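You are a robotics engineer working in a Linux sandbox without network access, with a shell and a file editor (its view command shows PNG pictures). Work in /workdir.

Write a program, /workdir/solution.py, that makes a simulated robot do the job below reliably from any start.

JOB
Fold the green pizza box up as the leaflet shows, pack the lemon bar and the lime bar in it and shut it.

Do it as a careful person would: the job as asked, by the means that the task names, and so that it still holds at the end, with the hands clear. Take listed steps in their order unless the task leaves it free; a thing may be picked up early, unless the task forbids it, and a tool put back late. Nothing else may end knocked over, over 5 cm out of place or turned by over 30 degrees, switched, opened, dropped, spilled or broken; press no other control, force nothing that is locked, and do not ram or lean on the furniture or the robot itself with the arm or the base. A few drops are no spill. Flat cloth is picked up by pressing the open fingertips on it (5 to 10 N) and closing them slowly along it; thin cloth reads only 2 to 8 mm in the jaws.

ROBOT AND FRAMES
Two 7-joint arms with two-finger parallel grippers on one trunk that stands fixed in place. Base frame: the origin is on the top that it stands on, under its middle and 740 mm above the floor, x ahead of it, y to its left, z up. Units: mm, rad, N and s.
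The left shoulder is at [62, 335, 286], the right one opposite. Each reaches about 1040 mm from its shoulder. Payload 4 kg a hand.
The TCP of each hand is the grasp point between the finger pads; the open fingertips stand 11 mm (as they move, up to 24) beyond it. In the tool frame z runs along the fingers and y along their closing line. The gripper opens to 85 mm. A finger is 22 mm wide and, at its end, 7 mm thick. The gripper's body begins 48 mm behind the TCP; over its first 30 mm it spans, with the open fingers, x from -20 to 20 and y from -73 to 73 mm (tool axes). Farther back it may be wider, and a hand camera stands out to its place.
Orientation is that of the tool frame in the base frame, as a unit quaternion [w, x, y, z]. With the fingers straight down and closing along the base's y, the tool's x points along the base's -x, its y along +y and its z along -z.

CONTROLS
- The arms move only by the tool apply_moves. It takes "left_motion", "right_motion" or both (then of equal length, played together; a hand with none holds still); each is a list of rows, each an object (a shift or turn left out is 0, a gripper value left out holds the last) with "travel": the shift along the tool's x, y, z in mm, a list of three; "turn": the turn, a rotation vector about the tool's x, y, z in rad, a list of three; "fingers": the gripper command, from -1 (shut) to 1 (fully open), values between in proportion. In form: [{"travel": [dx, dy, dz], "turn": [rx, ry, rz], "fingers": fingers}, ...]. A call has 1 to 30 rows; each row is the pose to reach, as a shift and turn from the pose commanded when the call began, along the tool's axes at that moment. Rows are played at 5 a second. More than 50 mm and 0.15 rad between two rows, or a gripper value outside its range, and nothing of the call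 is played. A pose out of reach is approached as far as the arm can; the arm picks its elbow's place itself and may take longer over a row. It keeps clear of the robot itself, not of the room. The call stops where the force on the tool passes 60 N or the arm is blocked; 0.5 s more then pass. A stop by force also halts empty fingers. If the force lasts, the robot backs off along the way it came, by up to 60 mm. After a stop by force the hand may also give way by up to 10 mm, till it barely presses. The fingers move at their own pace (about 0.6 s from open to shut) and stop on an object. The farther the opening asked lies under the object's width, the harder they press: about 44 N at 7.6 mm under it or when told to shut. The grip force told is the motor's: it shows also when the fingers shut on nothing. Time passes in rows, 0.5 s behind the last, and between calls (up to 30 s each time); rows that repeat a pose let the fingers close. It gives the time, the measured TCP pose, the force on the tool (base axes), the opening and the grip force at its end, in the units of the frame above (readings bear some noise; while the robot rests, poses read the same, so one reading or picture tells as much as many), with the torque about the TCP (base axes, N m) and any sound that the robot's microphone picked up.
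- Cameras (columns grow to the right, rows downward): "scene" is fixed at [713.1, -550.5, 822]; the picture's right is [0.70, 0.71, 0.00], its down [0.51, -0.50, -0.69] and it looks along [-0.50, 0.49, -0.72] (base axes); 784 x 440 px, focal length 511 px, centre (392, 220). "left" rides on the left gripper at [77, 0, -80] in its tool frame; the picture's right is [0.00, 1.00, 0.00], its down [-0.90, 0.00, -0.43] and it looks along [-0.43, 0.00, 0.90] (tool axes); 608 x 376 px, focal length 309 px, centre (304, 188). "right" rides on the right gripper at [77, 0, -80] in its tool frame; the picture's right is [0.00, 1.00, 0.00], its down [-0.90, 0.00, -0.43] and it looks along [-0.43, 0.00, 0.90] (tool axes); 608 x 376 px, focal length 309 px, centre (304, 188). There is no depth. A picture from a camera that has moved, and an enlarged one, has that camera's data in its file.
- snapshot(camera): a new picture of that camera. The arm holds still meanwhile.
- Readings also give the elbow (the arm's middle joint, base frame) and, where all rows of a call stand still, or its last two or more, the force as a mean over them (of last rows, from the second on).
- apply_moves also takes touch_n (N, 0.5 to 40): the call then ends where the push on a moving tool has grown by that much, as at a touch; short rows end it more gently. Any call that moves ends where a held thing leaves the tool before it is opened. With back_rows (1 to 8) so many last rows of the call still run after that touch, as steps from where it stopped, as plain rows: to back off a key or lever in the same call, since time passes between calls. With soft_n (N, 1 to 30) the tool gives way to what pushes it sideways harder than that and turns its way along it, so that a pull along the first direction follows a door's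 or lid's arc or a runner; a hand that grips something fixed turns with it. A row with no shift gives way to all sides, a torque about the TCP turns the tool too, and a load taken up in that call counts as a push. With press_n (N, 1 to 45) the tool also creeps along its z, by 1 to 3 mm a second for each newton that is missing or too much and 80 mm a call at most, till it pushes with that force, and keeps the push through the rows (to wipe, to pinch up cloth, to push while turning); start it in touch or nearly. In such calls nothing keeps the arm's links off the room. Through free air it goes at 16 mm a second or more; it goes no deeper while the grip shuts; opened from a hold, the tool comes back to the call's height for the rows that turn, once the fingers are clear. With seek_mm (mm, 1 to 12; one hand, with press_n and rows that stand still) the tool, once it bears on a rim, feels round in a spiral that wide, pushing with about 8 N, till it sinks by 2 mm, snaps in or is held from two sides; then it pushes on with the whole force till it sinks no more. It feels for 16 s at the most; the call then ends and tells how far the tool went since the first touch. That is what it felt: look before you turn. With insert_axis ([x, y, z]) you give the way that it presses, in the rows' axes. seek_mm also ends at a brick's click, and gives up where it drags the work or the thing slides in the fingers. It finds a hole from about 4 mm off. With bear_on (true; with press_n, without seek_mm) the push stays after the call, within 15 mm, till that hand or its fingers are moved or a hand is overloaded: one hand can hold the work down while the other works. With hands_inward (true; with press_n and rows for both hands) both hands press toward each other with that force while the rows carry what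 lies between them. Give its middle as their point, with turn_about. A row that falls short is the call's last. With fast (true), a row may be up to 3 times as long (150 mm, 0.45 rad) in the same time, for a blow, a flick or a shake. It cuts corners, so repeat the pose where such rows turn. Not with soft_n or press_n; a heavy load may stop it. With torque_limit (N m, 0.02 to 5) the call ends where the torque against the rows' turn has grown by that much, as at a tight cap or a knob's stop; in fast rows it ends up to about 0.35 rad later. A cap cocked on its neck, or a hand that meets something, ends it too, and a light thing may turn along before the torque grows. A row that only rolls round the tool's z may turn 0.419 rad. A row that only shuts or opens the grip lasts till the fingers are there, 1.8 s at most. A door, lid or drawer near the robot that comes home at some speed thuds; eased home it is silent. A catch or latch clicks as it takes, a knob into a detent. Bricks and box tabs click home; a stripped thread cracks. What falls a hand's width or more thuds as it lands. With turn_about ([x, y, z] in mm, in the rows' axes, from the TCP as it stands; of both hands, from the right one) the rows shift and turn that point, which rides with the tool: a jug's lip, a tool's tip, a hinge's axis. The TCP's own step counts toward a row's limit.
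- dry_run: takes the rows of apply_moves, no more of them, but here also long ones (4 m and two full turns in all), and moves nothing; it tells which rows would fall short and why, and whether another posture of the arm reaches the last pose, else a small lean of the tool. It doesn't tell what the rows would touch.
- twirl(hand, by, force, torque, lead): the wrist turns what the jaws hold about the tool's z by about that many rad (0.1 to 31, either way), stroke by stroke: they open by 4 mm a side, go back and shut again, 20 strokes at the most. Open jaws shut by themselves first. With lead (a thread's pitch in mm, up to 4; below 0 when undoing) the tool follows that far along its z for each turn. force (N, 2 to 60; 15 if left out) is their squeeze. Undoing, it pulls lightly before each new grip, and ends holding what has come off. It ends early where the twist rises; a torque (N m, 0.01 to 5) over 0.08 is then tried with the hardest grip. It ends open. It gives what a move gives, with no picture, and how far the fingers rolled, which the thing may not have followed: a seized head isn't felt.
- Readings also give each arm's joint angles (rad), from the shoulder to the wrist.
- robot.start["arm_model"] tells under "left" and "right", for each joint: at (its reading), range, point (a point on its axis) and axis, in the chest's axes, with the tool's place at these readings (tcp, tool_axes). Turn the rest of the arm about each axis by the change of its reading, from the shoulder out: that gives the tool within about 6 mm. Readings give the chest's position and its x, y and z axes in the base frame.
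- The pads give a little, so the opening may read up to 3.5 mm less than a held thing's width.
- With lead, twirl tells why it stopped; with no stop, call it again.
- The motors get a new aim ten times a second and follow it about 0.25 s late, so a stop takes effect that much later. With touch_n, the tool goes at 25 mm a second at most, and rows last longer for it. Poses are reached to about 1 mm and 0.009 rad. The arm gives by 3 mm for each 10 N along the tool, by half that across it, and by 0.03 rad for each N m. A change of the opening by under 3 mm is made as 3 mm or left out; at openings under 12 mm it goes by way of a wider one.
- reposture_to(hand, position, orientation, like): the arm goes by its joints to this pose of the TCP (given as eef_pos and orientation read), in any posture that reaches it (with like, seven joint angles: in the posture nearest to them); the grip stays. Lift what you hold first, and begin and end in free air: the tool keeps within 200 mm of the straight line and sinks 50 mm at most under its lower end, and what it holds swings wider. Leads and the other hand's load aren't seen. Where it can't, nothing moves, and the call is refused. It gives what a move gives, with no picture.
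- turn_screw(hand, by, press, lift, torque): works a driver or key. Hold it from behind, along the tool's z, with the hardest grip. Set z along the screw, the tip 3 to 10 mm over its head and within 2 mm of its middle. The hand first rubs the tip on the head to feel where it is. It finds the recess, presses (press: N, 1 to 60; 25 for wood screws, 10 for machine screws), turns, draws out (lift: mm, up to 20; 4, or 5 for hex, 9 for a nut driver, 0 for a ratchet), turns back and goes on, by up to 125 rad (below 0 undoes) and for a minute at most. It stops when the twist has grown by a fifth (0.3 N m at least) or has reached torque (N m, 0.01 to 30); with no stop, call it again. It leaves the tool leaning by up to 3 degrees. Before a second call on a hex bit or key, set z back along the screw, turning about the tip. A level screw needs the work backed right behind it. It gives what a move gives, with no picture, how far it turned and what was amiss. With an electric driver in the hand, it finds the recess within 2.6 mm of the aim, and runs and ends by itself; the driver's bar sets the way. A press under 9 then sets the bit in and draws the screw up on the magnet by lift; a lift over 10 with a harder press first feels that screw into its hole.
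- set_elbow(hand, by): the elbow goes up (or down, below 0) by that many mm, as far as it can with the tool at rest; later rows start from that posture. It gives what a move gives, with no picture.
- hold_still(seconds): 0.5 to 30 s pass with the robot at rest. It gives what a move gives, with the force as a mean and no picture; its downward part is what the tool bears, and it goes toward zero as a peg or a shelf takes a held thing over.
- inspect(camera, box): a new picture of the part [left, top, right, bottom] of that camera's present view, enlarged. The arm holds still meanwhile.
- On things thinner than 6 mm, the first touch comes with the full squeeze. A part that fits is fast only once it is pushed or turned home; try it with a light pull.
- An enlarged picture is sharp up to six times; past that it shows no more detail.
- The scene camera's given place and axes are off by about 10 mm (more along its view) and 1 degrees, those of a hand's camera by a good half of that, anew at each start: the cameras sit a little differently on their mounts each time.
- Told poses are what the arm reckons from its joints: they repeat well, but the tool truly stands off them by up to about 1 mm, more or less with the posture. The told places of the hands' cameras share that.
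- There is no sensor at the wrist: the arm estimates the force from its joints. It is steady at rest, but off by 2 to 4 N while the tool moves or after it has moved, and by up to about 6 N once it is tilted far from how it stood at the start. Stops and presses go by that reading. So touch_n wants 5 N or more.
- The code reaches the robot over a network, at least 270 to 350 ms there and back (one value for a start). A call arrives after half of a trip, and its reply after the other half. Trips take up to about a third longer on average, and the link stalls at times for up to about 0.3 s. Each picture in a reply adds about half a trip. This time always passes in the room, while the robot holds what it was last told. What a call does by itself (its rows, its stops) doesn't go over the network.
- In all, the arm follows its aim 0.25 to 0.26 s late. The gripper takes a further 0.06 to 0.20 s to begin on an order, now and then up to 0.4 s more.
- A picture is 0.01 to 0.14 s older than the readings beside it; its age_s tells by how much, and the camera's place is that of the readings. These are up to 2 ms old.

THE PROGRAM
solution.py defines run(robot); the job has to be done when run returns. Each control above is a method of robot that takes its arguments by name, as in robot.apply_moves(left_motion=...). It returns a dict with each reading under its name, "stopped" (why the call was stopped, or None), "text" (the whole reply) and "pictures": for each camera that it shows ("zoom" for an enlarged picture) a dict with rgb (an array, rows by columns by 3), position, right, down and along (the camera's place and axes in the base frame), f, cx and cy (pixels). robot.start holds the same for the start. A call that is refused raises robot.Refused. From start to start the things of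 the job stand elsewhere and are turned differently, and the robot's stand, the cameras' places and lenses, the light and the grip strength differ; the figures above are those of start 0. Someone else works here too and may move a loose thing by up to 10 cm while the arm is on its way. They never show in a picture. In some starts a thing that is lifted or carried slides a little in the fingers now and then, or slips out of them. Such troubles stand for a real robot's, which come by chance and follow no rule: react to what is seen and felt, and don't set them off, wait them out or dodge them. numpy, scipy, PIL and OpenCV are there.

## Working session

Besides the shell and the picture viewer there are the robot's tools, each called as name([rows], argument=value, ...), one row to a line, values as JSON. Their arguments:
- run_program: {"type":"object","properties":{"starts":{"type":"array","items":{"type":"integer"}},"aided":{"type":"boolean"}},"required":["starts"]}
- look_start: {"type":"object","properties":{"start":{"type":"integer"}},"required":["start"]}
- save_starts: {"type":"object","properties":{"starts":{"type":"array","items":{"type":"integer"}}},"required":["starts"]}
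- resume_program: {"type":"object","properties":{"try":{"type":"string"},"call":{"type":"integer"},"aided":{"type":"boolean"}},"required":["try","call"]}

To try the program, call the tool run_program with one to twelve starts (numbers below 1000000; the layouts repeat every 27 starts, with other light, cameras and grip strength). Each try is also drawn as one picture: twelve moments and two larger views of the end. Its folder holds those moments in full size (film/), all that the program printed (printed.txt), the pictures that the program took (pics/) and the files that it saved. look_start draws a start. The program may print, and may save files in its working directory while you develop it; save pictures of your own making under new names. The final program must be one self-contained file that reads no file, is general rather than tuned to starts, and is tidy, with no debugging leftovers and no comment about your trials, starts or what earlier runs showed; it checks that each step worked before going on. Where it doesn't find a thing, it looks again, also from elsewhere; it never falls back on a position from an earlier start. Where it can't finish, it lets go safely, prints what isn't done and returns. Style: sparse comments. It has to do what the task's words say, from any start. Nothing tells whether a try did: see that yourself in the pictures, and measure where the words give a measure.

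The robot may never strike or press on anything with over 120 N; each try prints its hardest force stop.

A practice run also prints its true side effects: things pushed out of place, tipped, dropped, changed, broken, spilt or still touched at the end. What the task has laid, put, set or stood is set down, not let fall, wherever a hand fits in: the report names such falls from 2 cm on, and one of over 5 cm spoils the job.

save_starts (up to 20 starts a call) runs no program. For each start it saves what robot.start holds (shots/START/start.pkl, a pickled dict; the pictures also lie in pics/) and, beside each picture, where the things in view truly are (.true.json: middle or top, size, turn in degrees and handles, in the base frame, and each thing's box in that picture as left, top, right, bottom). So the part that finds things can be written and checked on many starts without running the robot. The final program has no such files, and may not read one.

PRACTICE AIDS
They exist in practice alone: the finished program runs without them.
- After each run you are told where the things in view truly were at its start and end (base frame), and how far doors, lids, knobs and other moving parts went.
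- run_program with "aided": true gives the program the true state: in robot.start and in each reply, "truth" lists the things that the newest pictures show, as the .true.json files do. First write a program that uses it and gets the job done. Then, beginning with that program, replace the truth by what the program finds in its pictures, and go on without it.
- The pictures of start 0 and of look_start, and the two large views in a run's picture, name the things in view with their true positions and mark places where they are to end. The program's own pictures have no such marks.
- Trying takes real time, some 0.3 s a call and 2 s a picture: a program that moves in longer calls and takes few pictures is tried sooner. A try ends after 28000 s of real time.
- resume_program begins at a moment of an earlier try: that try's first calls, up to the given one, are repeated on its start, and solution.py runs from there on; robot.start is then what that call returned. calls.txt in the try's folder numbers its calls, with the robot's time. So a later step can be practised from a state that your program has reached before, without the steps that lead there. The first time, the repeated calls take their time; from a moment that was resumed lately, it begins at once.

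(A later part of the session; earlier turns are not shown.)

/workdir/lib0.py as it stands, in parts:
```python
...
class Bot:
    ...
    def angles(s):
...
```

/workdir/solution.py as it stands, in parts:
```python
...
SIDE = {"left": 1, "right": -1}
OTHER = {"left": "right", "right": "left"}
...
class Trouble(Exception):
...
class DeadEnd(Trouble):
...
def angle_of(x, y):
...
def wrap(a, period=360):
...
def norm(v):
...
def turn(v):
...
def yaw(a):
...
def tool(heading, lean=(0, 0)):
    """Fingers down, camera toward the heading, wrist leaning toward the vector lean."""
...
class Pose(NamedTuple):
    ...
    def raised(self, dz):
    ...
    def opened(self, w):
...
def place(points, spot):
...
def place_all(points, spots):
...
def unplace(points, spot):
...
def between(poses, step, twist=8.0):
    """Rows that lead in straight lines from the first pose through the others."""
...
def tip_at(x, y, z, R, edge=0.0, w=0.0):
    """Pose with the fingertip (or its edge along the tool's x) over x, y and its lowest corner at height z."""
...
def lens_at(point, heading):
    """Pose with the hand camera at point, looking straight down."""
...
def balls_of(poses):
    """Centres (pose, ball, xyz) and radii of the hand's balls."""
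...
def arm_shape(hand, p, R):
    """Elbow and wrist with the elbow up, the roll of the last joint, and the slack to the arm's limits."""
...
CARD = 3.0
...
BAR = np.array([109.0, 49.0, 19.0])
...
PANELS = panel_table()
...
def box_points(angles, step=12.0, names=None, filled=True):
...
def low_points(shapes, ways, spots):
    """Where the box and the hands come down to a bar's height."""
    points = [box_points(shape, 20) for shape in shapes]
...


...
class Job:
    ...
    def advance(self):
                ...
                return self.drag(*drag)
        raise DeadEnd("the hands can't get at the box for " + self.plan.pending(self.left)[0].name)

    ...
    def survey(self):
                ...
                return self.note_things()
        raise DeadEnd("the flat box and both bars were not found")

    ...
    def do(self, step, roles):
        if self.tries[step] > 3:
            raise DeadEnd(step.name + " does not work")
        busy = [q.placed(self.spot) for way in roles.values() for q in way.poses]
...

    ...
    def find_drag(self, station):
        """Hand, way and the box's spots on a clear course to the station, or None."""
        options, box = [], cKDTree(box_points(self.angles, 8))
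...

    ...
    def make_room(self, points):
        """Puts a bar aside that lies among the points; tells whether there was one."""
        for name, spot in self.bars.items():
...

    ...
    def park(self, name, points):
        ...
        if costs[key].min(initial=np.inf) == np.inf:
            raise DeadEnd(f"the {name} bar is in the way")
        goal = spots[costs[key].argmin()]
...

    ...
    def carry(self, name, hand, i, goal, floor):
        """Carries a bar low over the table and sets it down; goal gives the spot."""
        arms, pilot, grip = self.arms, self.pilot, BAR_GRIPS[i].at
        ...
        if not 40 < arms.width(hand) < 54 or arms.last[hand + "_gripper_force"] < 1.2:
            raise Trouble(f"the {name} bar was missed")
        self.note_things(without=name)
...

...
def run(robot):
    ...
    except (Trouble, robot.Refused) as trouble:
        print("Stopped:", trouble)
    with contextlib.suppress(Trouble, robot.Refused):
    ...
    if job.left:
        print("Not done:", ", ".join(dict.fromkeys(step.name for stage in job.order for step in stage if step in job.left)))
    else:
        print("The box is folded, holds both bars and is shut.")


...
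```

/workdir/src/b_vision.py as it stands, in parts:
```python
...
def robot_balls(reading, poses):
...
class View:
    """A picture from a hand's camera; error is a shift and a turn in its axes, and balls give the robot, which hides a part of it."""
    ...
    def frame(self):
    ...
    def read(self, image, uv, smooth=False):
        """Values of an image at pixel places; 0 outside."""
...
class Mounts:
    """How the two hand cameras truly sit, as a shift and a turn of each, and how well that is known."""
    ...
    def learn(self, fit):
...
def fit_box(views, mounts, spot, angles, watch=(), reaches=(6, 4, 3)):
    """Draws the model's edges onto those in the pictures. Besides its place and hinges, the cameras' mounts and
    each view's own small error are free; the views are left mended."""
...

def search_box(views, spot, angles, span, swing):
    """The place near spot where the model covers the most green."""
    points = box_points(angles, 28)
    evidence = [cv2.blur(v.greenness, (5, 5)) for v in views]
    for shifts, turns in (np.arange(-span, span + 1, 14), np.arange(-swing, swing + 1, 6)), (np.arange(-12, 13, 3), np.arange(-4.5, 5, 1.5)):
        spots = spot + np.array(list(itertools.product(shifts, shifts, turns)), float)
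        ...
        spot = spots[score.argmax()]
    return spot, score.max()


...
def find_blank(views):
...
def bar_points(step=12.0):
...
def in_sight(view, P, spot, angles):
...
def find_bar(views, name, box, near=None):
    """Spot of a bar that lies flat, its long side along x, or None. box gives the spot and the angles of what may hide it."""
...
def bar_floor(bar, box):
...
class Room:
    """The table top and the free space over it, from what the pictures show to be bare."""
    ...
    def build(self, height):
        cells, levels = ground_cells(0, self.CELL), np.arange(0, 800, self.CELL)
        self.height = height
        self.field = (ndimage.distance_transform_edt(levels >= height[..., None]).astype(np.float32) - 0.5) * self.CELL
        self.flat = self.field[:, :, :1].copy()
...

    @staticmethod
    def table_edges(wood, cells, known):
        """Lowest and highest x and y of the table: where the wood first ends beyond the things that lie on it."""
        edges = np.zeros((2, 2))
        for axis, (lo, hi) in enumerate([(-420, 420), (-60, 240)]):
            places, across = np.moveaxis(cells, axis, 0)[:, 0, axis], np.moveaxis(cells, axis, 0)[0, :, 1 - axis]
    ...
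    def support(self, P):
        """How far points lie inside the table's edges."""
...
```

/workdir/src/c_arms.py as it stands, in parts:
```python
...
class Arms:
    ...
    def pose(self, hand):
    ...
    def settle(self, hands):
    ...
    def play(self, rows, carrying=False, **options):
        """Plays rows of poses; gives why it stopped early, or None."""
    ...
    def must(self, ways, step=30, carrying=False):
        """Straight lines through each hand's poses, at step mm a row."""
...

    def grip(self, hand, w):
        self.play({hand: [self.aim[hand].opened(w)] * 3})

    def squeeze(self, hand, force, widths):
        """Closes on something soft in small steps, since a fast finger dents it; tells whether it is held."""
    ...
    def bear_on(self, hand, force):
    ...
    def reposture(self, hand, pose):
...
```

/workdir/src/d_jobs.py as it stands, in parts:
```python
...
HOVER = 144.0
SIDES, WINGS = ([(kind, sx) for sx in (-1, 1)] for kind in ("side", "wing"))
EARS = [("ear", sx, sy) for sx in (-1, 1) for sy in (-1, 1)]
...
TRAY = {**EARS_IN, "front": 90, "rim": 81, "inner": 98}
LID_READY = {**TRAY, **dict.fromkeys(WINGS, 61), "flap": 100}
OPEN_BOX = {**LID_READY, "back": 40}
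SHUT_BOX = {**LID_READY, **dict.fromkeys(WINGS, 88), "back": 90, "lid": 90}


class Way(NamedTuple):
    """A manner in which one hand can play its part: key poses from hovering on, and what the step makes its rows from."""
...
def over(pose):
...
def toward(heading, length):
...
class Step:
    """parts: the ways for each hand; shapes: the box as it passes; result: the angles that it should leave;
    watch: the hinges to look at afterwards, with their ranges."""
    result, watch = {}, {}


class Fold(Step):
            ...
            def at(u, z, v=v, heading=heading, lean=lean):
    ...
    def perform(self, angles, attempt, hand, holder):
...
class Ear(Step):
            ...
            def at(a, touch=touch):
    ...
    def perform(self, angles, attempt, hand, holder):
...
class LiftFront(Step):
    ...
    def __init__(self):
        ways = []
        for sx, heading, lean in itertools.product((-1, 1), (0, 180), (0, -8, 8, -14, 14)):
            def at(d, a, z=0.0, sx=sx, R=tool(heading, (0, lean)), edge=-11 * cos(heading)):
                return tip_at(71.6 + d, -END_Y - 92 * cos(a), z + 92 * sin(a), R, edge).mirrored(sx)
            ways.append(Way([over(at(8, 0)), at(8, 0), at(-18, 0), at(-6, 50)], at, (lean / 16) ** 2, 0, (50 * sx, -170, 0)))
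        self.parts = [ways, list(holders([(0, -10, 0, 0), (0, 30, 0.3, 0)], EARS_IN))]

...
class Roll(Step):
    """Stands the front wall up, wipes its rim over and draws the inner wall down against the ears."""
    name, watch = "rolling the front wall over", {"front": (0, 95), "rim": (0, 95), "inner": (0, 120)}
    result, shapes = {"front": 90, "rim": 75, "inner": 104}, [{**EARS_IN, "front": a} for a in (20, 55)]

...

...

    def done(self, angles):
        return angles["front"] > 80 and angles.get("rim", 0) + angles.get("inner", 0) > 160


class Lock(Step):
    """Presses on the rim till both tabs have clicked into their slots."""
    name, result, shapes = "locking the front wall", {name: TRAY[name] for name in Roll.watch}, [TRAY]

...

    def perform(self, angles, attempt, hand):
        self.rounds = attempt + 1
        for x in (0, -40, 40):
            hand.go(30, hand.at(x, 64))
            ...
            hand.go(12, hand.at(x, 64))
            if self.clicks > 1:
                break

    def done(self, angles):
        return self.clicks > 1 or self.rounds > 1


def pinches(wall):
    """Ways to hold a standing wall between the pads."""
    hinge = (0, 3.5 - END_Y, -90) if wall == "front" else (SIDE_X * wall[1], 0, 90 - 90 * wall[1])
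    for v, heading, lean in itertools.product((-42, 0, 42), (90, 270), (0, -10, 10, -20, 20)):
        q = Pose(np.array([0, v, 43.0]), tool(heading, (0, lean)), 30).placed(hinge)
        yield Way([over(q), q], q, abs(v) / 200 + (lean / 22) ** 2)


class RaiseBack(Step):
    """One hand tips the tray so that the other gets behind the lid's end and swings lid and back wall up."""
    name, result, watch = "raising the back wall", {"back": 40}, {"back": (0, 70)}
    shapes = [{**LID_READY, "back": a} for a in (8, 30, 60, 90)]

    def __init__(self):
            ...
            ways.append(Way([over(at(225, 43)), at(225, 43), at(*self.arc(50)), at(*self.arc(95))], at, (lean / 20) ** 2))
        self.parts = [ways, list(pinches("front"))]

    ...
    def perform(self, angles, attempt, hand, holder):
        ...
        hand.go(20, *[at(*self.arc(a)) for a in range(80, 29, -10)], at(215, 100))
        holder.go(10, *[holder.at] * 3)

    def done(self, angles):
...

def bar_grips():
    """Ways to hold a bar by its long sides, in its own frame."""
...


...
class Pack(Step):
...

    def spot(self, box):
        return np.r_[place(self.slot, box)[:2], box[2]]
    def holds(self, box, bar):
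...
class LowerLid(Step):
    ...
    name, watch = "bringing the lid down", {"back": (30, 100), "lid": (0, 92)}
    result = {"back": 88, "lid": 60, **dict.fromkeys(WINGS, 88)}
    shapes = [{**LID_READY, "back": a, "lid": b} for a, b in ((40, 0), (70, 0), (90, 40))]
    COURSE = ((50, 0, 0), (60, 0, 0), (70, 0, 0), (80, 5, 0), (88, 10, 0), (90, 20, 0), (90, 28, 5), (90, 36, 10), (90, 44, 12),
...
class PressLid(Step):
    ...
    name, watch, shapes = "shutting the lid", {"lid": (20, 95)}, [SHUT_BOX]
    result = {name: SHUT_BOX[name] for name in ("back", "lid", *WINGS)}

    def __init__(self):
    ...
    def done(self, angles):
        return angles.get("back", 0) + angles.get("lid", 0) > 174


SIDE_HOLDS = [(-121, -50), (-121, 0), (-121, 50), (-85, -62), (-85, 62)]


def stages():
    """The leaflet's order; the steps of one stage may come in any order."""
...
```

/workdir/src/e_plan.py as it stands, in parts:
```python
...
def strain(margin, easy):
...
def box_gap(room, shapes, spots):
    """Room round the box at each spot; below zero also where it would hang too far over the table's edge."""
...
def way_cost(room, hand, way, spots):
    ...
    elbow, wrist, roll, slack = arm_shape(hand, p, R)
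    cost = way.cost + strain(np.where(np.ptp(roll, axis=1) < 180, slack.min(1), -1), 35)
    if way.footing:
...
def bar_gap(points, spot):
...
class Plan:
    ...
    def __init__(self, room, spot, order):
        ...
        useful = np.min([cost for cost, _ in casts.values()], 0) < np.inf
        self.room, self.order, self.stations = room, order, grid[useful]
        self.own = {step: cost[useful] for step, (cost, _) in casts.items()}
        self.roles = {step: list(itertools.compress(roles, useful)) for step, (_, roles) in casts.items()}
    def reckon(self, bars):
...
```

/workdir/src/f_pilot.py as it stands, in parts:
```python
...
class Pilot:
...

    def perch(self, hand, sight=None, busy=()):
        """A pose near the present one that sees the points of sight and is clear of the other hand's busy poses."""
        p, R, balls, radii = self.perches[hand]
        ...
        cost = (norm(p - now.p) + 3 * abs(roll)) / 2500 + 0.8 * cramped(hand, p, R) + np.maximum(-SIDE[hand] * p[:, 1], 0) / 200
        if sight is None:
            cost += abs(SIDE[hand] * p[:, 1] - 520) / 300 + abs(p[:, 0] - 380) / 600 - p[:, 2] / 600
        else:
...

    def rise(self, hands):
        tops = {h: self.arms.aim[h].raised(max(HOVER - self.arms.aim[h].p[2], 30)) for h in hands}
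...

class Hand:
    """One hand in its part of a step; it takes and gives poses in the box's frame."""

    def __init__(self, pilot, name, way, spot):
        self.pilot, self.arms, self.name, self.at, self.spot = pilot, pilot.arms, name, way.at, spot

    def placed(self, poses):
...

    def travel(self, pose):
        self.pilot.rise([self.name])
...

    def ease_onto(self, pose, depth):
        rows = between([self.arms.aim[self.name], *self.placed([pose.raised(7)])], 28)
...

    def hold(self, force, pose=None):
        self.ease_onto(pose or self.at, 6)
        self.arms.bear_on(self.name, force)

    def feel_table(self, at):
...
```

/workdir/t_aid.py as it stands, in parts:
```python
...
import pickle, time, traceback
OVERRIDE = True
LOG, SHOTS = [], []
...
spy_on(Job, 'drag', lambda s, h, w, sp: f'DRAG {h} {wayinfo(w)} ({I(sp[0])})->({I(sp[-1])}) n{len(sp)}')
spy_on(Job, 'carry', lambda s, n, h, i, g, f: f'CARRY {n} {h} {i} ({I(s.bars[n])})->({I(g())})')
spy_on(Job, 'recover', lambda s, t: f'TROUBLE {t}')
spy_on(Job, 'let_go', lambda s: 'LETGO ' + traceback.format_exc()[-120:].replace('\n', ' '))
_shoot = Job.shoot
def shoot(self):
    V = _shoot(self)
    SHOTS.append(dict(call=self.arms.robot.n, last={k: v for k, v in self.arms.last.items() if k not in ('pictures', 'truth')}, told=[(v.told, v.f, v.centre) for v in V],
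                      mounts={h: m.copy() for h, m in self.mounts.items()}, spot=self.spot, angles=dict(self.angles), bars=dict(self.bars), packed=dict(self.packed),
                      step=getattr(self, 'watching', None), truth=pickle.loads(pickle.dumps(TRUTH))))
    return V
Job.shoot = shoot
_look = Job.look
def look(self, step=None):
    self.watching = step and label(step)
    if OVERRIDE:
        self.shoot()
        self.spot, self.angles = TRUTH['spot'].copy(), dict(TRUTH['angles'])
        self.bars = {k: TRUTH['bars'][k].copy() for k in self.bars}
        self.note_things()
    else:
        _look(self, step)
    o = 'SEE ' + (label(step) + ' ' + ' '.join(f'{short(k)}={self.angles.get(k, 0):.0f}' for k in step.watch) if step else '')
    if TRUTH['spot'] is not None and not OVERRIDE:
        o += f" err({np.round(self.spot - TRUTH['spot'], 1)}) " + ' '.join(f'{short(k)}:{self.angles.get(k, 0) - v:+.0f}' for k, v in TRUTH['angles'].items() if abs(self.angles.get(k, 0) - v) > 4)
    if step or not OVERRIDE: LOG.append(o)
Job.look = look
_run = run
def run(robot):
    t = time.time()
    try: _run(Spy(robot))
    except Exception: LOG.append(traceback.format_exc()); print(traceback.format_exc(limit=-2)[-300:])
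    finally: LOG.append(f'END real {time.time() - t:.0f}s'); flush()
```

```bash
cd /workdir; cat > src/g_job.py <<'E'


# ---------------------------------------------------------------- the job

BARS = ("lemon", "lime")
SURVEYS = ([((140, 180, 500), 180), ((400, 150, 520), -90), ((330, 200, 460), 0), ((250, 430, 480), 90)],
           [((200, 600, 500), 90), ((480, 380, 500), 0), ((480, 150, 480), 0), ((230, 150, 560), -90)])
HALF_TURNS = np.array([[0, 0, 0], [0, 0, 180.0]])


def low_points(shapes, ways, spots):
    """Where the box and the hands come down to a bar's height."""
    points = [box_points(shape, 20) for shape in shapes]
    for way in ways:
        centres, radii = balls_of(between(way.poses, 20))
        low = centres[..., 2] - radii < BAR[2] + 8
        points += [centres[low] + np.outer((low * radii)[low], [*toward(a, 1), 0]) for a in range(0, 360, 90)]
    points = np.vstack(points)
    return place_all(points[points[:, 2] < 45] * [1, 1, 0], np.array(spots)).reshape(-1, 3)


def moved(a, b):
    return norm(a[:2] - b[:2]) + 2 * abs(wrap(a[2] - b[2], 180))


class Job:
    """left: the steps still to do; bars: the spots of those not yet packed; unchecked: the step whose outcome is to be looked at."""

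    def __init__(self, robot):
        self.arms, self.mounts, self.order = Arms(robot), Mounts(), stages()
        self.left, self.tries = frozenset(itertools.chain(*self.order)), collections.Counter()
        self.spot, self.angles, self.bars, self.packed, self.sought = None, {}, {}, [], set()
        self.pilot, self.unchecked, self.roles = None, None, {}

    def work(self):
        self.survey()
        for _ in range(100):
            try:
                if self.unchecked:
                    self.review()
                if not self.left:
                    return
                self.advance()
            except (Trouble, self.arms.robot.Refused) as trouble:
                self.recover(trouble)

    def recover(self, trouble):
        self.tries["mishaps"] += 1
        if self.tries["mishaps"] > 15 or isinstance(trouble, DeadEnd):
            raise trouble
        self.shun(1)
        self.unchecked = self.unchecked or Step()

    def shun(self, cost):
        for hand, way in self.roles.items():
            self.room.shunned[hand, id(way.at)] += cost

    def review(self):
        step = self.unchecked
        self.let_go()
        self.look(step)
        if step.done(self.angles):
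            self.left -= {step}
        else:
            self.shun(0.2)
            if step.falls_back(self.angles):
                self.left |= {earlier for before, stage in zip(self.order, self.order[1:]) if step in stage for earlier in before}
        for slot, name in itertools.product([s for s in self.left if isinstance(s, Pack)], list(self.bars)):
            if name in self.bars and slot.holds(self.spot, self.bars[name]) and self.angles.get("back", 0) > 25:
                self.packed.append(unplace(place(bar_points(8), self.bars.pop(name)), self.spot))
                self.left -= {slot}
        self.unchecked, self.roles = None, {}

    def advance(self):
        for _, step, station, roles in self.plan.choices(self.left, self.spot, self.bars.values(), bool(self.walls())):
            if station is None:
                return self.pack(step) if isinstance(step, Pack) else self.do(step, roles)
            drag = self.find_drag(station)
            if drag:
                return self.drag(*drag)
        raise DeadEnd("the hands can't get at the box for " + self.plan.pending(self.left)[0].name)

    # ---- looking

    def shoot(self, hands=HANDS):
        balls = robot_balls(self.arms.last, {h: self.arms.pose(h) for h in HANDS})
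        return [View(self.arms.robot.snapshot(camera=h)["pictures"][h], h, self.mounts.errors[HANDS.index(h)], balls) for h in hands]

    def survey(self):
        arms, views, tops = self.arms, [], {}
        for h, q in arms.aim.items():
            ups = [q.opened(0).raised(d) for d in range(0, max(1, int(410 - q.p[2])), 10)]
            tops[h] = [ups[0]] + [u for u in ups if arm_shape(h, u.p, u.R @ yaw(180))[3] > 20][-1:]
        with contextlib.suppress(Trouble):
            arms.must(tops, 45)
        for tour in SURVEYS * 2:
            for point, heading in tour:
                poses = {h: lens_at(np.multiply(point, [1, SIDE[h], 1]), heading * SIDE[h]) for h in HANDS}
                if views:
                    arms.must({h: sweep(h, arms.aim[h], poses[h]) for h in HANDS}, 45)
                else:
                    for h in sorted(HANDS, key=lambda h: SIDE[h] * arms.aim[h].p[1]):
                        arms.reposture(h, poses[h])
                views = views[-10:] + self.shoot()
            if self.make_out(views):
                self.plan, self.pilot = Plan(self.room, self.spot, self.order), Pilot(arms, self.room)
                self.plan.reckon(self.bars.values())
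                return self.note_things()
        raise DeadEnd("the flat box and both bars were not found")

    def make_out(self, views):
        spot = find_blank(views)
        if spot is None:
            return False
        fit = fit_box(views, self.mounts, spot, {}, reaches=(12, 12, 8, 5, 3, 2))
        self.spot = np.r_[fit.spot[:2], wrap(fit.spot[2] - 90) + 90]
        self.bars = {name: find_bar(views, name, (self.spot, {})) for name in BARS}
        if fit.share < 0.5 or any(bar is None for bar in self.bars.values()):
            return False
        self.mounts.learn(fit)
        self.room = Room(views, self.spot, list(self.bars.values()))
        return True

    def note_things(self, without=None, shapes=()):
        box = np.vstack([box_points(shape, 8) for shape in shapes or [self.angles]] + self.packed)
        bars = [place(bar_points(8), spot) for name, spot in self.bars.items() if name != without]
        self.pilot.things = cKDTree(np.vstack([place(box, self.spot), *bars]))

    def stand_back(self, sight, elsewhere):
        goals = {}
        for hand in sorted(HANDS, key=lambda h: -SIDE[h] * sight[:, 1].mean()):
            goals[hand] = self.pilot.perch(hand, sight, list(goals.values()), elsewhere)
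        self.pilot.bring(goals)

    def look(self, step=Step()):
        """Finds the box and the bars again, from other places too if need be; after a step also the hinges that it bent."""
        guesses = [{**self.angles, **step.result}, self.angles] if step.result else [self.angles]
        self.note_things(shapes=guesses)
        for attempt in range(step.seen_from_afar, 5):
            if attempt:
                self.stand_back(place(box_points(guesses[0], 50), self.spot), attempt > 1)
            views = self.shoot()
            fit = study(views, self.mounts, self.spot, guesses, step.watch)
            if attempt and fit.share < 0.5:
                fit = study(views, self.mounts, search_box(views, self.spot, guesses[0]), guesses, step.watch if attempt < 3 else HINGES)
            if fit.share > 0.5 and fit.doubt < 4 and all(fit.blur[name] < 4 for name in step.watch):
                break
        if fit.share < 0.35 or fit.doubt > 6:
            raise Trouble("the box can't be made out")
        if fit.share > 0.6:
            self.mounts.learn(fit)
        self.spot, self.angles = fit.spot, fit.angles
        self.note_things()
        self.find_bars(views)

    def find_bars(self, views):
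        box = self.spot, self.angles
        for attempt in range(5):
            for name, old in self.bars.items():
                spot = find_bar(views, name, box, old if attempt < 3 else None)
                if spot is None:
                    if max(in_sight(v, place(bar_points(), old), *box).mean() for v in views) > 0.9:
                        self.sought.add(name)
                elif name in self.sought or norm(spot[:2] - old[:2]) > 22:
                    self.bars[name] = np.r_[spot[:2], old[2] + wrap(spot[2] - old[2], 180)]
                    self.sought.discard(name)
            if not self.sought:
                self.plan.reckon(self.bars.values())
                return self.note_things()
            self.stand_back(place(bar_points(40) * [2, 4, 1], self.bars[min(self.sought)]), attempt > 0)
            views = self.shoot()
        raise DeadEnd(f"the {min(self.sought)} bar is not to be found lying flat")

    def confirm_box(self):
        fit = fit_box(self.shoot(), self.mounts, self.spot, self.angles, reaches=(10, 6, 3))
        if self.tries[self.unchecked] < 3 and (fit.share < 0.3 or fit.doubt < 4 and moved(fit.spot, self.spot) > 9):
            raise Trouble("the box has been moved")

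    # ---- folding and shifting

    def approach(self, roles, spot, busy):
        """Hovers for the ways, which are given at spot; tells whether everything still lies as it did."""
        self.roles, before = roles, [self.spot, *self.bars.values()]
        goals = {h: way.poses[0].placed(spot) for h, way in roles.items()}
        for hand in [h for h in HANDS if h not in roles]:
            goals[hand] = self.pilot.perch(hand, place(box_points(self.angles, 60), self.spot), [*goals.values(), *busy])
        self.pilot.bring(goals)
        self.look()
        if max(map(moved, before, [self.spot, *self.bars.values()])) > 10:
            return False
        if any(norm(self.arms.aim[h].p - q.p) > 10 for h, q in goals.items()):
            self.pilot.bring(goals)
        return True

    def do(self, step, roles):
        if self.tries[step] > 4:
            raise DeadEnd(step.name + " does not work")
        if self.make_room(low_points(step.shapes, roles.values(), [self.spot])):
            return
        if self.approach(roles, self.spot, [q.placed(self.spot) for way in roles.values() for q in way.poses]):
            self.unchecked = step
            self.tries[step] += 1
            hands = [Hand(self.arms, h, way, self.spot, self.confirm_box) for h, way in roles.items()]
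            step.perform(self.angles, self.tries[step] - 1, *hands)

    def walls(self):
        if self.angles.get("lid", 0) > 20:
            return []
        front = ["front"] if self.angles.get("front", 0) > 80 else []
        return front + [side for side in SIDES if abs(self.angles.get(side, 0) - 90) < 9 and not self.packed]

    def find_drag(self, station):
        """Hand, way and the box's spots on a clear course to the station, or None."""
        options, box = [], cKDTree(box_points(self.angles, 8))
        for early in ((0, 0, 0), (1, 0, 0), (0, 1, 0), (0, 0, 1), (1, 1, 0)):
            corners = [self.spot, np.where(early, station, self.spot), station]
            spots = np.vstack([self.spot] + [np.linspace(a, b, int(moved(a, b) / 14) + 2)[1:] for a, b in zip(corners, corners[1:]) if moved(a, b)])
            gap = box_gap(self.room, [self.angles], spots)
            if gap.min() > min(0, gap[0] - 1):
                for wall, hand in itertools.product(self.walls(), HANDS):
                    for way in pinches(wall):
                        centres, radii = balls_of(way.poses)
                        rolls = arm_shape(hand, place_all(way.at.p, spots), yaw(spots[:, 2]) @ way.at.R)[2]
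                        if np.ptp(rolls) < 180 and (box.query(centres[:, 6:])[0] - radii[6:]).min() > 2:
                            cost = way_cost(self.room, hand, way, spots)[0].max() + len(spots) / 10 + float(strain(max(gap.min(), 0), 15))
                            options.append((cost, hand, way, spots))
        cost, *drag = min(options, key=first, default=[np.inf])
        return drag if cost < np.inf else None

    def drag(self, hand, way, spots):
        grip = way.at.opened(1).raised(1)
        if self.make_room(low_points([self.angles], [way], spots)):
            return
        if self.approach({hand: way}, self.spot, [grip.placed(spot) for spot in [*spots[::3], spots[-1]]]):
            self.unchecked = Step()
            Hand(self.arms, hand, way, self.spot, self.confirm_box).pinch()
            spots = spots + np.linspace(self.spot - spots[0], 0, len(spots))
            try:
                self.arms.must({hand: [grip.placed(spot) for spot in spots]}, 20)
            finally:
                self.spot = spots[norm(place_all(grip.p, spots) - self.arms.pose(hand).p).argmin()]

    # ---- the bars

    def make_room(self, points):
        """Puts a bar aside that lies among the points; tells whether there was one."""
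        for name, spot in self.bars.items():
            if bar_gap(points, spot).min() < 14:
                if not self.park(name, points):
                    raise Trouble(f"the {name} bar is in the way")
                return True
        return False

    def outlook(self):
        """What the steps to come will sweep, and where the box will lie for each bar that is packed."""
        left, spot, shape, swept, packing = self.left, self.spot, self.angles, [np.full((1, 3), 1e4)], []
        while any(isinstance(step, Pack) for step in left):
            choices = self.plan.choices(left, spot, self.bars.values(), left != self.left or bool(self.walls()))
            if not choices:
                break
            _, step, station, roles = choices[0]
            if station is not None:
                swept.append(low_points([shape], [], np.linspace(spot, station, 6)))
                spot = station
            swept.append(low_points(step.shapes, roles.values(), [spot]))
            packing += [(step, spot)] if isinstance(step, Pack) else []
            left, shape = left - {step}, step.shapes[-1]
        return np.vstack(swept), packing

    def grip_costs(self, spots, floor=0.0):
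        """For each hand and each way to hold a bar: the cost for each of the spots, as it is and turned by half a turn."""
        spots, costs = (spots[:, None] + HALF_TURNS).reshape(-1, 3), {}
        for i, way in enumerate(BAR_GRIPS):
            way = way._replace(poses=[q.raised(floor) for q in way.poses])
            crowding = grip_strain(self.pilot.things, way.poses[1], spots)
            for hand in HANDS:
                costs[hand, i] = (way_cost(self.room, hand, way, spots)[0] + crowding).reshape(-1, 2)
        return costs

    def pick_costs(self, name):
        self.note_things(without=name)
        return {key: cost[0] for key, cost in self.grip_costs(self.bars[name][None], bar_floor(self.bars[name], self.spot)).items()}

    def slot_costs(self, step, box):
        return {(hand, i): np.array([way_cost(self.room, hand, way, box[None])[0][0] for way in ways])
                for hand in HANDS for i, ways in enumerate(step.ways)}

    def park(self, name, points, for_packing=False):
        """Sets a bar down clear of the points, if it can be where it may stay till it is packed; tells whether it found a place."""
        swept, packing = self.outlook()
        picks = self.pick_costs(name)
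        spots = np.mgrid[-60:500:20, -600:780:20, 0:180:30].reshape(3, -1).T.astype(float)
        spots = spots[self.room.support(spots) > 45]
        outline = place_all(bar_points(25) * [1, 1, 0], spots)
        gap = np.minimum(*(tree.query(outline, distance_upper_bound=60)[0] for tree in (cKDTree(points), self.pilot.things)))
        gap = np.minimum.reduce([gap - 24, self.room.gap(outline) - 16, self.room.support(outline) - 16]).min(1)
        spots, outline, gap = spots[gap > 0], outline[gap > 0], gap[gap > 0]
        puts = self.grip_costs(spots)
        cost = np.interp(cKDTree(swept).query(outline, distance_upper_bound=60)[0].min(1), [20, 45], [4, 0])
        cost += strain(gap, 20) + norm(spots[:, :2] - self.bars[name][:2]) / 250
        for step, box in packing[:1] if for_packing else packing:
            onward = np.min([puts[key].min(1) + slot.min() for key, slot in self.slot_costs(step, box).items()], 0)
            cost += onward if for_packing else np.minimum(onward, 8) / len(packing)
        totals = {key: cost + picks[key].min() + puts[key].min(1) for key in puts}
        key = min(totals, key=lambda key: totals[key].min(initial=np.inf))
        if totals[key].min(initial=np.inf) < np.inf:
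            k = totals[key].argmin()
            self.carry(name, *key, picks[key].argmin(), lambda: spots[k] + HALF_TURNS[puts[key][k].argmin()], 0)
            return True

    def pack(self, step):
        puts, options = self.slot_costs(step, self.spot), []
        for name, spot in self.bars.items():
            order = norm(step.spot(self.spot)[:2] - spot[:2]) / 400
            options += [(pick.min() + puts[key].min() + order, name, key, pick.argmin()) for key, pick in self.pick_costs(name).items()]
        cost, name, key, k = min(options, key=first)
        self.tries[step] += 1
        if self.tries[step] > 9:
            raise DeadEnd(step.name + " does not work")
        if cost < np.inf:
            self.carry(name, *key, k, lambda: step.spot(self.spot) + HALF_TURNS[puts[key].argmin()], CARD)
        elif not any(self.park(name, low_points(step.shapes, [], [self.spot]), True) for name in list(self.bars)):
            self.plan.rule_out(step, self.spot)

    def carry(self, name, hand, i, k, goal, floor):
        """Carries a bar low over the table and sets it down; goal gives the spot."""
        arms, way = self.arms, BAR_GRIPS[i]
        source = lambda: self.bars[name] + HALF_TURNS[k]
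        self.note_things()
        self.sought.add(name)
        if not self.approach({hand: way}, source(), [q.placed(spot) for spot in (source(), goal()) for q in way.poses]):
            return
        self.unchecked, grip = Step(), way.at.raised(bar_floor(source(), self.spot))
        self.sought.add(name)
        arms.must({hand: [grip.raised(36).placed(source())]}, 30)
        seen = find_bar(self.shoot([hand]), name, (self.spot, self.angles), source())
        if seen is None and self.tries[name] < 2 or seen is not None and moved(seen, source()) > 12:
            self.tries[name] += 1
            return
        pick = grip.placed(source())
        arms.play({hand: between([arms.aim[hand], pick], 6)}, touch_n=6)
        if arms.aim[hand].p[2] > pick.p[2] + 4 or not arms.squeeze(hand, 2.8, (55, 51, 48, 45, 42, 39)):
            raise Trouble(f"the {name} bar was missed")
        self.note_things(without=name)
        self.pilot.load = {hand: (np.r_[bar_points(18), bar_points(18) * [1, 1, 0]] - way.at.p) @ way.at.R}
        self.held = name, hand, pick.opened(arms.aim[hand].w)
        put = way.at.opened(arms.aim[hand].w).raised(floor).placed(goal())
        arms.must({hand: [arms.aim[hand].raised(18)]}, 10, carrying=True)
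        self.pilot.bring({hand: put.raised(64 if floor else 18)}, free=[OTHER[hand]])
        self.set_down(put)

    def set_down(self, pose):
        arms, (name, hand, _) = self.arms, self.held
        if arms.holds(hand, 1.2):
            arms.must({hand: [pose.raised(14)]}, 15, carrying=True)
            arms.play({hand: between([arms.aim[hand], pose], 4)}, carrying=True, touch_n=6)
        self.release()

    def release(self):
        name, hand, _ = self.held
        p, R, _ = self.arms.pose(hand)
        self.bars[name], self.pilot.load = np.r_[p[:2], angle_of(R[1, 1], -R[0, 1])], {}
        self.arms.grip(hand, 54)

    def let_go(self):
        """Sets down what is held, and lifts the hands off the work."""
        arms = self.arms
        if self.pilot and self.pilot.load:
            _, hand, pick = self.held
            with contextlib.suppress(Trouble):
                if arms.holds(hand, 1.2):
                    self.pilot.bring({hand: pick.raised(18)}, free=[OTHER[hand]])
                    self.set_down(pick)
            if self.pilot.load:
                self.release()
        for h in HANDS:
            if 0 < arms.aim[h].w < 30 or 30 < arms.aim[h].w < 54:
                arms.grip(h, 30 if arms.aim[h].w < 30 else 54)
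        arms.rise([h for h in HANDS if arms.aim[h].p[2] < HOVER - 5], HOVER)


def run(robot):
    job = Job(robot)
    try:
        job.work()
    except (Trouble, robot.Refused) as trouble:
        print("Stopped:", trouble)
    with contextlib.suppress(Trouble, robot.Refused):
        job.let_go()
    if job.left:
        print("Not done:", ", ".join(dict.fromkeys(step.name for stage in job.order for step in stage if step in job.left)))
    else:
        print("The box is folded, holds both bars and is shut.")
E
cat > /tmp/ed.py <<'E'
def sub(s,a,b):
    assert a in s,a
    return s.replace(a,b)
s=open('src/b_vision.py').read()
s=sub(s,'''def search_box(views, spot, angles, span, swing):
    """The place near spot where the model covers the most green."""''','''def search_box(views, spot, angles):
    """The place round spot where the model covers the most green."""''')
s=sub(s,"(np.arange(-span, span + 1, 14), np.arange(-swing, swing + 1, 6))","(np.arange(-140, 141, 14), np.arange(-42, 43, 6))")
s=sub(s,"    return spot, score.max()\n","    return spot\n")
s=sub(s,"        self.height = height\n","        self.height, self.shunned = height, collections.Counter()\n")
open('src/b_vision.py','w').write(s)

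s=open('src/c_arms.py').read()
s=sub(s,"    def grip(self, hand, w):",'''    def rise(self, hands, height):
        if hands:
            self.must({h: [self.aim[h].raised(max(height - self.aim[h].p[2], 20))] for h in hands}, 35)
            self.settle(hands)

    def grip(self, hand, w):''')
open('src/c_arms.py','w').write(s)

s=open('src/d_jobs.py').read()
s=sub(s,"    result, watch = {}, {}\n",'''    result, watch, seen_from_afar = {}, {}, False

    def done(self, angles):
        return True

    def falls_back(self, angles):
        """Whether the stage before has to be done again when this step has failed."""
        return False
''')
s=sub(s,'SHUT_BOX = {**LID_READY, **dict.fromkeys(WINGS, 88), "back": 90, "lid": 90}\n','SHUT_BOX = {**LID_READY, **dict.fromkeys(WINGS, 88), "back": 90, "lid": 90}\nHINGES = {name: (-60 if name in EARS else 0, 125) for name in PANELS if name != "floor"}\n')
s=sub(s,'{"front": (0, 95), "rim": (0, 95), "inner": (0, 120)}','{"front": (0, 95)}')
s=sub(s,'''        return angles["front"] > 80 and angles.get("rim", 0) + angles.get("inner", 0) > 160
''','''        return angles["front"] > 80

    def falls_back(self, angles):
        return angles["front"] < 12
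''')
s=sub(s,'{name: TRAY[name] for name in Roll.watch}','{name: TRAY[name] for name in Roll.result}')
s=sub(s,'''        self.rounds = attempt + 1
''','')
s=sub(s,'''            if self.clicks > 1:
                break

    def done(self, angles):
        return self.clicks > 1 or self.rounds > 1
''','''            if self.clicks > 1:
                break
        self.rounds += 1

    def done(self, angles):
        return self.clicks > 1 or self.rounds > 1

    def falls_back(self, angles):
        return self.rounds > 0
''')
s=sub(s,'''def pinches(wall):
    """Ways to hold a standing wall between the pads."""''','''@functools.cache
def pinches(wall):
    """Ways to hold a standing wall between the pads."""''')
s=sub(s,'''    for v, heading, lean in itertools.product((-42, 0, 42), (90, 270), (0, -10, 10, -20, 20)):
        q = Pose(np.array([0, v, 43.0]), tool(heading, (0, lean)), 30).placed(hinge)
        yield Way([over(q), q], q, abs(v) / 200 + (lean / 22) ** 2)
''','''    ways = []
    for v, heading, lean in itertools.product((-42, 0, 42), (90, 270), (0, -10, 10, -20, 20)):
        q = Pose(np.array([0, v, 43.0]), tool(heading, (0, lean)), 30).placed(hinge)
        ways.append(Way([over(q), q], q, abs(v) / 200 + (lean / 22) ** 2))
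    return ways
''')
s=sub(s,'[ways, list(pinches("front"))]','[ways, pinches("front")]')
s=sub(s,'''{"back": 40}, {"back": (0, 70)}
''','''{"back": 40}, {"back": (0, 70)}
    seen_from_afar = True
''')
s=sub(s,'''        holder.go(10, *[holder.at] * 3)
''','')
a=s.index('def bar_grips():'); b=s.index('    def spot(self, box):')
s=s[:a]+'''def bar_grip(lean):
    """A way to hold a bar by its long sides, in its own frame."""
    q = tip_at(0, 0, 7, tool(0, (lean, 0)), w=46).opened(66)
    return Way([over(q), q], q, (lean / 22) ** 2)


def grip_strain(things, pose, spots):
    centres, radii = balls_of([pose])
    gap = things.query(place_all(centres[0], spots), distance_upper_bound=80)[0] - radii
    return strain(gap[:, 4:].min(1), 10) + strain(gap[:, :4].min(1) + 6, 6)


BAR_GRIPS = [bar_grip(lean) for lean in (0, -10, 10, -20, 20)]


class Pack(Step):
    """Sets a bar down in the tray; ways has each grip twice, half a turn apart."""
    name, shapes = "packing the bars", [OPEN_BOX]

    def __init__(self, y):
        self.slot, box = np.array([0, y, 0.0]), cKDTree(box_points(OPEN_BOX, 8))

        def placed(way, turned):
            poses = [q.opened(54).raised(CARD).placed((0, y, turned)) for q in way.poses]
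            return way._replace(poses=poses, cost=way.cost + grip_strain(box, poses[1], np.zeros((1, 3)))[0] / 2)
        self.ways = [[placed(way, turned) for turned in (0, 180)] for way in BAR_GRIPS]
        self.parts = [sum(self.ways, [])]

'''+s[b:]
s=sub(s,'''    result = {"back": 88, "lid": 60, **dict.fromkeys(WINGS, 88)}
''','''    result, seen_from_afar = {"back": 88, "lid": 60, **dict.fromkeys(WINGS, 88)}, True
''')
s=sub(s,'''    result = {name: SHUT_BOX[name] for name in ("back", "lid", *WINGS)}
''','''    result, seen_from_afar = {name: SHUT_BOX[name] for name in ("back", "lid", *WINGS)}, True
''')
s=sub(s,'''        return angles.get("back", 0) + angles.get("lid", 0) > 174
''','''        return angles.get("back", 0) + angles.get("lid", 0) > 174

    def falls_back(self, angles):
        return angles.get("back", 0) + angles.get("lid", 0) < 135
''')
open('src/d_jobs.py','w').write(s)

s=open('src/e_plan.py').read()
s=sub(s,"    cost = way.cost + strain(","    cost = way.cost + room.shunned[hand, id(way.at)] + strain(")
s=sub(s,"        self.room, self.order, self.stations = room, order, grid[useful]\n","        self.room, self.order, self.stations, self.ruled_out = room, order, grid[useful], []\n")
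s=sub(s,'''    @staticmethod
    def hindrance(step, spots, bars):
        points = place_all(box_points(step.shapes[0], 40, filled=False), spots)
        return sum(0.6 * (bar_gap(points, bar).min(1) < 25) for bar in bars)
''','''    def hindrance(self, step, spots, bars):
        points = place_all(box_points(step.shapes[0], 40, filled=False), spots)
        failures = sum(6.0 * (norm(spots - spot) < 45) for failed, spot in self.ruled_out if failed is step)
        return failures + sum(0.6 * (bar_gap(points, bar).min(1) < 25) for bar in bars)

    def rule_out(self, step, spot):
        self.ruled_out.append((step, spot))
        raise Trouble(step.name + " is not possible here")
''')
open('src/e_plan.py','w').write(s)

s=open('src/f_pilot.py').read()
s=sub(s,'''    def perch(self, hand, sight=None, busy=()):
        """A pose near the present one that sees''','''    def perch(self, hand, sight=None, busy=(), elsewhere=False):
        """A pose near the present one, or elsewhere, that sees''')
s=sub(s,"        if sight is None:\n","        cost += elsewhere * 1.5 * np.exp(-(norm(p - now.p) + 2 * abs(roll)) / 150)\n        if sight is None:\n")
a=s.index("    def rise(self, hands):"); b=s.index("class Hand:")
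s=s[:a].rstrip()+"\n\n\n"+s[b:]
s=sub(s,'''    def __init__(self, pilot, name, way, spot):
        self.pilot, self.arms, self.name, self.at, self.spot = pilot, pilot.arms, name, way.at, spot
''','''    def __init__(self, arms, name, way, spot, confirm_box):
        self.arms, self.name, self.at, self.spot, self.confirm_box = arms, name, way.at, spot, confirm_box
''')
a=s.index("    def travel(self, pose):"); b=s.index("    def ease_onto")
s=s[:a]+s[b:]
s=sub(s,'''    def hold(self, force, pose=None):
        self.ease_onto(pose or self.at, 6)
        self.arms.bear_on(self.name, force)
''','''    def hold(self, force):
        self.ease_onto(self.at, 6)
        self.arms.bear_on(self.name, force)
        self.confirm_box()
''')
open('src/f_pilot.py','w').write(s)

s=open('t_aid.py').read()
s=sub(s,"OVERRIDE = True","OVERRIDE = False")
s=sub(s,"lambda s, n, h, i, g, f: f'CARRY {n} {h} {i} (","lambda s, n, h, i, k, g, f: f'CARRY {n} {h} {i}/{k} (")
s=sub(s,"spy_on(Job, 'let_go', lambda s: 'LETGO ' + traceback.format_exc()[-120:].replace('\\n', ' '))\n","spy_on(Job, 'stand_back', lambda s, p, e: f'STANDBACK {e} {s.sought}')\n")
s=sub(s,"lambda s, t: f'TROUBLE {t}'","lambda s, t: f'TROUBLE {t} @' + '<'.join(f.name for f in traceback.extract_tb(t.__traceback__)[::-1][:5])")
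a=s.index("_shoot = Job.shoot"); b=s.index("_run = run")
s=s[:a]+'''_shoot = Job.shoot
def shoot(self, hands=HANDS):
    V = _shoot(self, hands)
    SHOTS.append(dict(call=self.arms.robot.n, last={k: v for k, v in self.arms.last.items() if k not in ('pictures', 'truth')}, told=[(v.told, v.f, v.centre) for v in V],
                      mounts=self.mounts.errors.copy(), trust=self.mounts.trust.copy(), spot=self.spot, angles=dict(self.angles), bars=dict(self.bars), by=traceback.extract_stack()[-2].name,
                      step=getattr(self, 'watching', None), truth=pickle.loads(pickle.dumps(TRUTH))))
    return V
Job.shoot = shoot
_make_out = Job.make_out
def make_out(self, views):
    ok = _make_out(self, views)
    if ok: pickle.dump(dict(height=self.room.height, table=self.room.table, spot=self.spot, bars=self.bars), open('room.pkl', 'wb')); LOG.append(f'ROOM box({I(self.spot)}) ' + ' '.join(f'{k}({I(v)})' for k, v in self.bars.items()) + f' table({I(self.room.table.ravel())})')
    return ok
Job.make_out = make_out
_fit, FITS = fit_box, []
def fit_box(*a, **k):
    f = _fit(*a, **k); FITS.append(f); del FITS[:-1]; return f
_study = study
def study(*a):
    f = _study(*a); LOG.append(f'  ~ ({I(f.spot)}) sh{f.share:.2f} d{f.doubt:.1f} ' + ' '.join(f'{short(k)}={f.angles[k]:.0f}±{f.blur[k]:.0f}' for k in a[-1])); return f
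_confirm = Job.confirm_box
def confirm(self):
    try: _confirm(self)
    finally: f = FITS[-1]; LOG.append(f'  ~ confirm {np.round(f.spot - self.spot, 1)} sh{f.share:.2f} d{f.doubt:.1f}')
Job.confirm_box = confirm
_look = Job.look
def look(self, step=Step()):
    self.watching = label(step) if type(step) is not Step else None
    _look(self, step)
    o = 'SEE ' + (label(step) + ' ' + ' '.join(f'{short(k)}={self.angles.get(k, 0):.0f}' for k in step.watch) if self.watching else '')
    if TRUTH['spot'] is not None:
        o += f" err({np.round(self.spot - TRUTH['spot'], 1)}) " + ' '.join(f'{short(k)}:{self.angles.get(k, 0) - v:+.0f}' for k, v in TRUTH['angles'].items() if abs(self.angles.get(k, 0) - v) > 6)
    LOG.append(o if self.watching else '  ' + o); self.watching = None
Job.look = look
'''+s[b:]
open('t_aid.py','w').write(s)
E
python3 /tmp/ed.py; ./mk.sh t_aid.py; python3 -m pyflakes solution.py 2>&1 | head; cat stub.py st.sh
```

```text
2053 solution.py
python3.13: No module named pyflakes
# kinematic dry run of the executor on the surveyed rooms
exec(open('t4.py').read().split("if __name__")[0])
import traceback
class Stub:
    class Refused(Exception): pass
    def __init__(s):
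        s.q={h:lens_at(np.multiply((250,430,480),[1,SIDE[h],1]),90*SIDE[h]) for h in HANDS}; s.t=0; s.calls=0; s.start=s.reply(); s.minslack=99
    def reply(s):
        r=dict(text='heard: click, click',stopped=None,time=s.t)
        for h,q in s.q.items():
            x,y,z,w=Rotation.from_matrix(q.R).as_quat()
            r.update({h+'_eef_pos':q.p+[0,0,4]*np.array(q.p[2]<23.5),h+'_orientation':[w,x,y,z],h+'_gripper_width':q.w+3*(q.w==41),h+'_gripper_force':3,h+'_contact_force':[0,0,0],h+'_joint angles':joints_for(h,q),h+'_elbow':arm_shape(h,q.p,q.R)[0]})
        return r
    def apply_moves(s,**k):
        for h in HANDS:
            rows=k.get(h+'_motion')
            if rows:
                assert len(rows)<=30; p,R,_=s.q[h]; a=s.q[h]
                for r in rows:
                    b=Pose(p+R@r['travel'],R@turn(np.degrees(r['turn'])),round((r['fingers']+1)*42.5,3))
                    assert norm(b.p-a.p)<=50 and norm(turn_of(a.R.T@b.R))<8.55,(norm(b.p-a.p),norm(turn_of(a.R.T@b.R))); a=b
                    s.minslack=min(s.minslack,arm_shape(h,b.p,b.R)[3])
                s.q[h]=b; n=len(rows)
        s.t+=n/5+.9; s.calls+=1; return s.reply()
    def hold_still(s,seconds): s.t+=seconds+.4; return s.reply()
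def survey(self):
    self.room,self.spot,B=room_of(N); self.bars=dict(zip(BARS,B))
    self.plan=Plan(self.room,self.spot,self.order); self.plan.reckon(self.bars.values()); self.pilot=Pilot(self.arms,self.room); self.note_things()
    self.arms.force=lambda h:np.zeros(3)
def look(self,step=None):
    self.arms.robot.t+=1
    if step:
        a=dict(self.angles); a.update(step.follows(a))
        if isinstance(step,Fold): a[step.panel]={'side':92,'wing':61}.get(step.panel[0],100); a.update(dict.fromkeys(step.ears,-35))
        if isinstance(step,Ear): a[step.panel]=90
        if isinstance(step,LiftFront): a['front']=19
        if isinstance(step,RaiseBack): a['back']=40
        self.angles=a; out.append(f'{label(step)}')
    self.note_things()
Job.survey,Job.look=survey,look
def wrapm(name,f):
    g=getattr(Job,name)
    def h(self,*a): out.append(f(self,*a)); return g(self,*a)
    setattr(Job,name,h)
wrapm('drag',lambda s,h,w,sp:f'drag{h[0]}{np.round(sp[-1]).astype(int).tolist()}')
wrapm('carry',lambda s,n,h,i,g,f:f'carry:{n},{h[0]}{np.round(s.bars[n]).astype(int).tolist()}>{np.round(g()).astype(int).tolist()}')
wrapm('recover',lambda s,t:f'!!{t}')
_s=Flight.search
def search(self):
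    t=time.time(); r=_s(self)
    if len(r)>2 or time.time()-t>2: out.append(f'<{len(r)}legs {time.time()-t:.0f}s>')
    return r
Flight.search=search
for N in map(int,sys.argv[1:]):
    out=[]; t=time.time(); R=Stub()
    try: run(R)
    except Exception: print(traceback.format_exc(limit=-3)[-400:])
    print(N,' '.join(out),f'| robot {R.t:.0f}s calls {R.calls} slack {R.minslack:.0f} cpu {time.time()-t:.0f}',flush=True)
#!/bin/bash
# st.sh list1 list2 : stub on two cores
python3 stub.py $1 > o1.txt 2>&1 & python3 stub.py $2 > o2.txt 2>&1; wait; cat o1.txt o2.txt | grep -v '^The box\|^Not done' | cut -c1-${3:-520}
```

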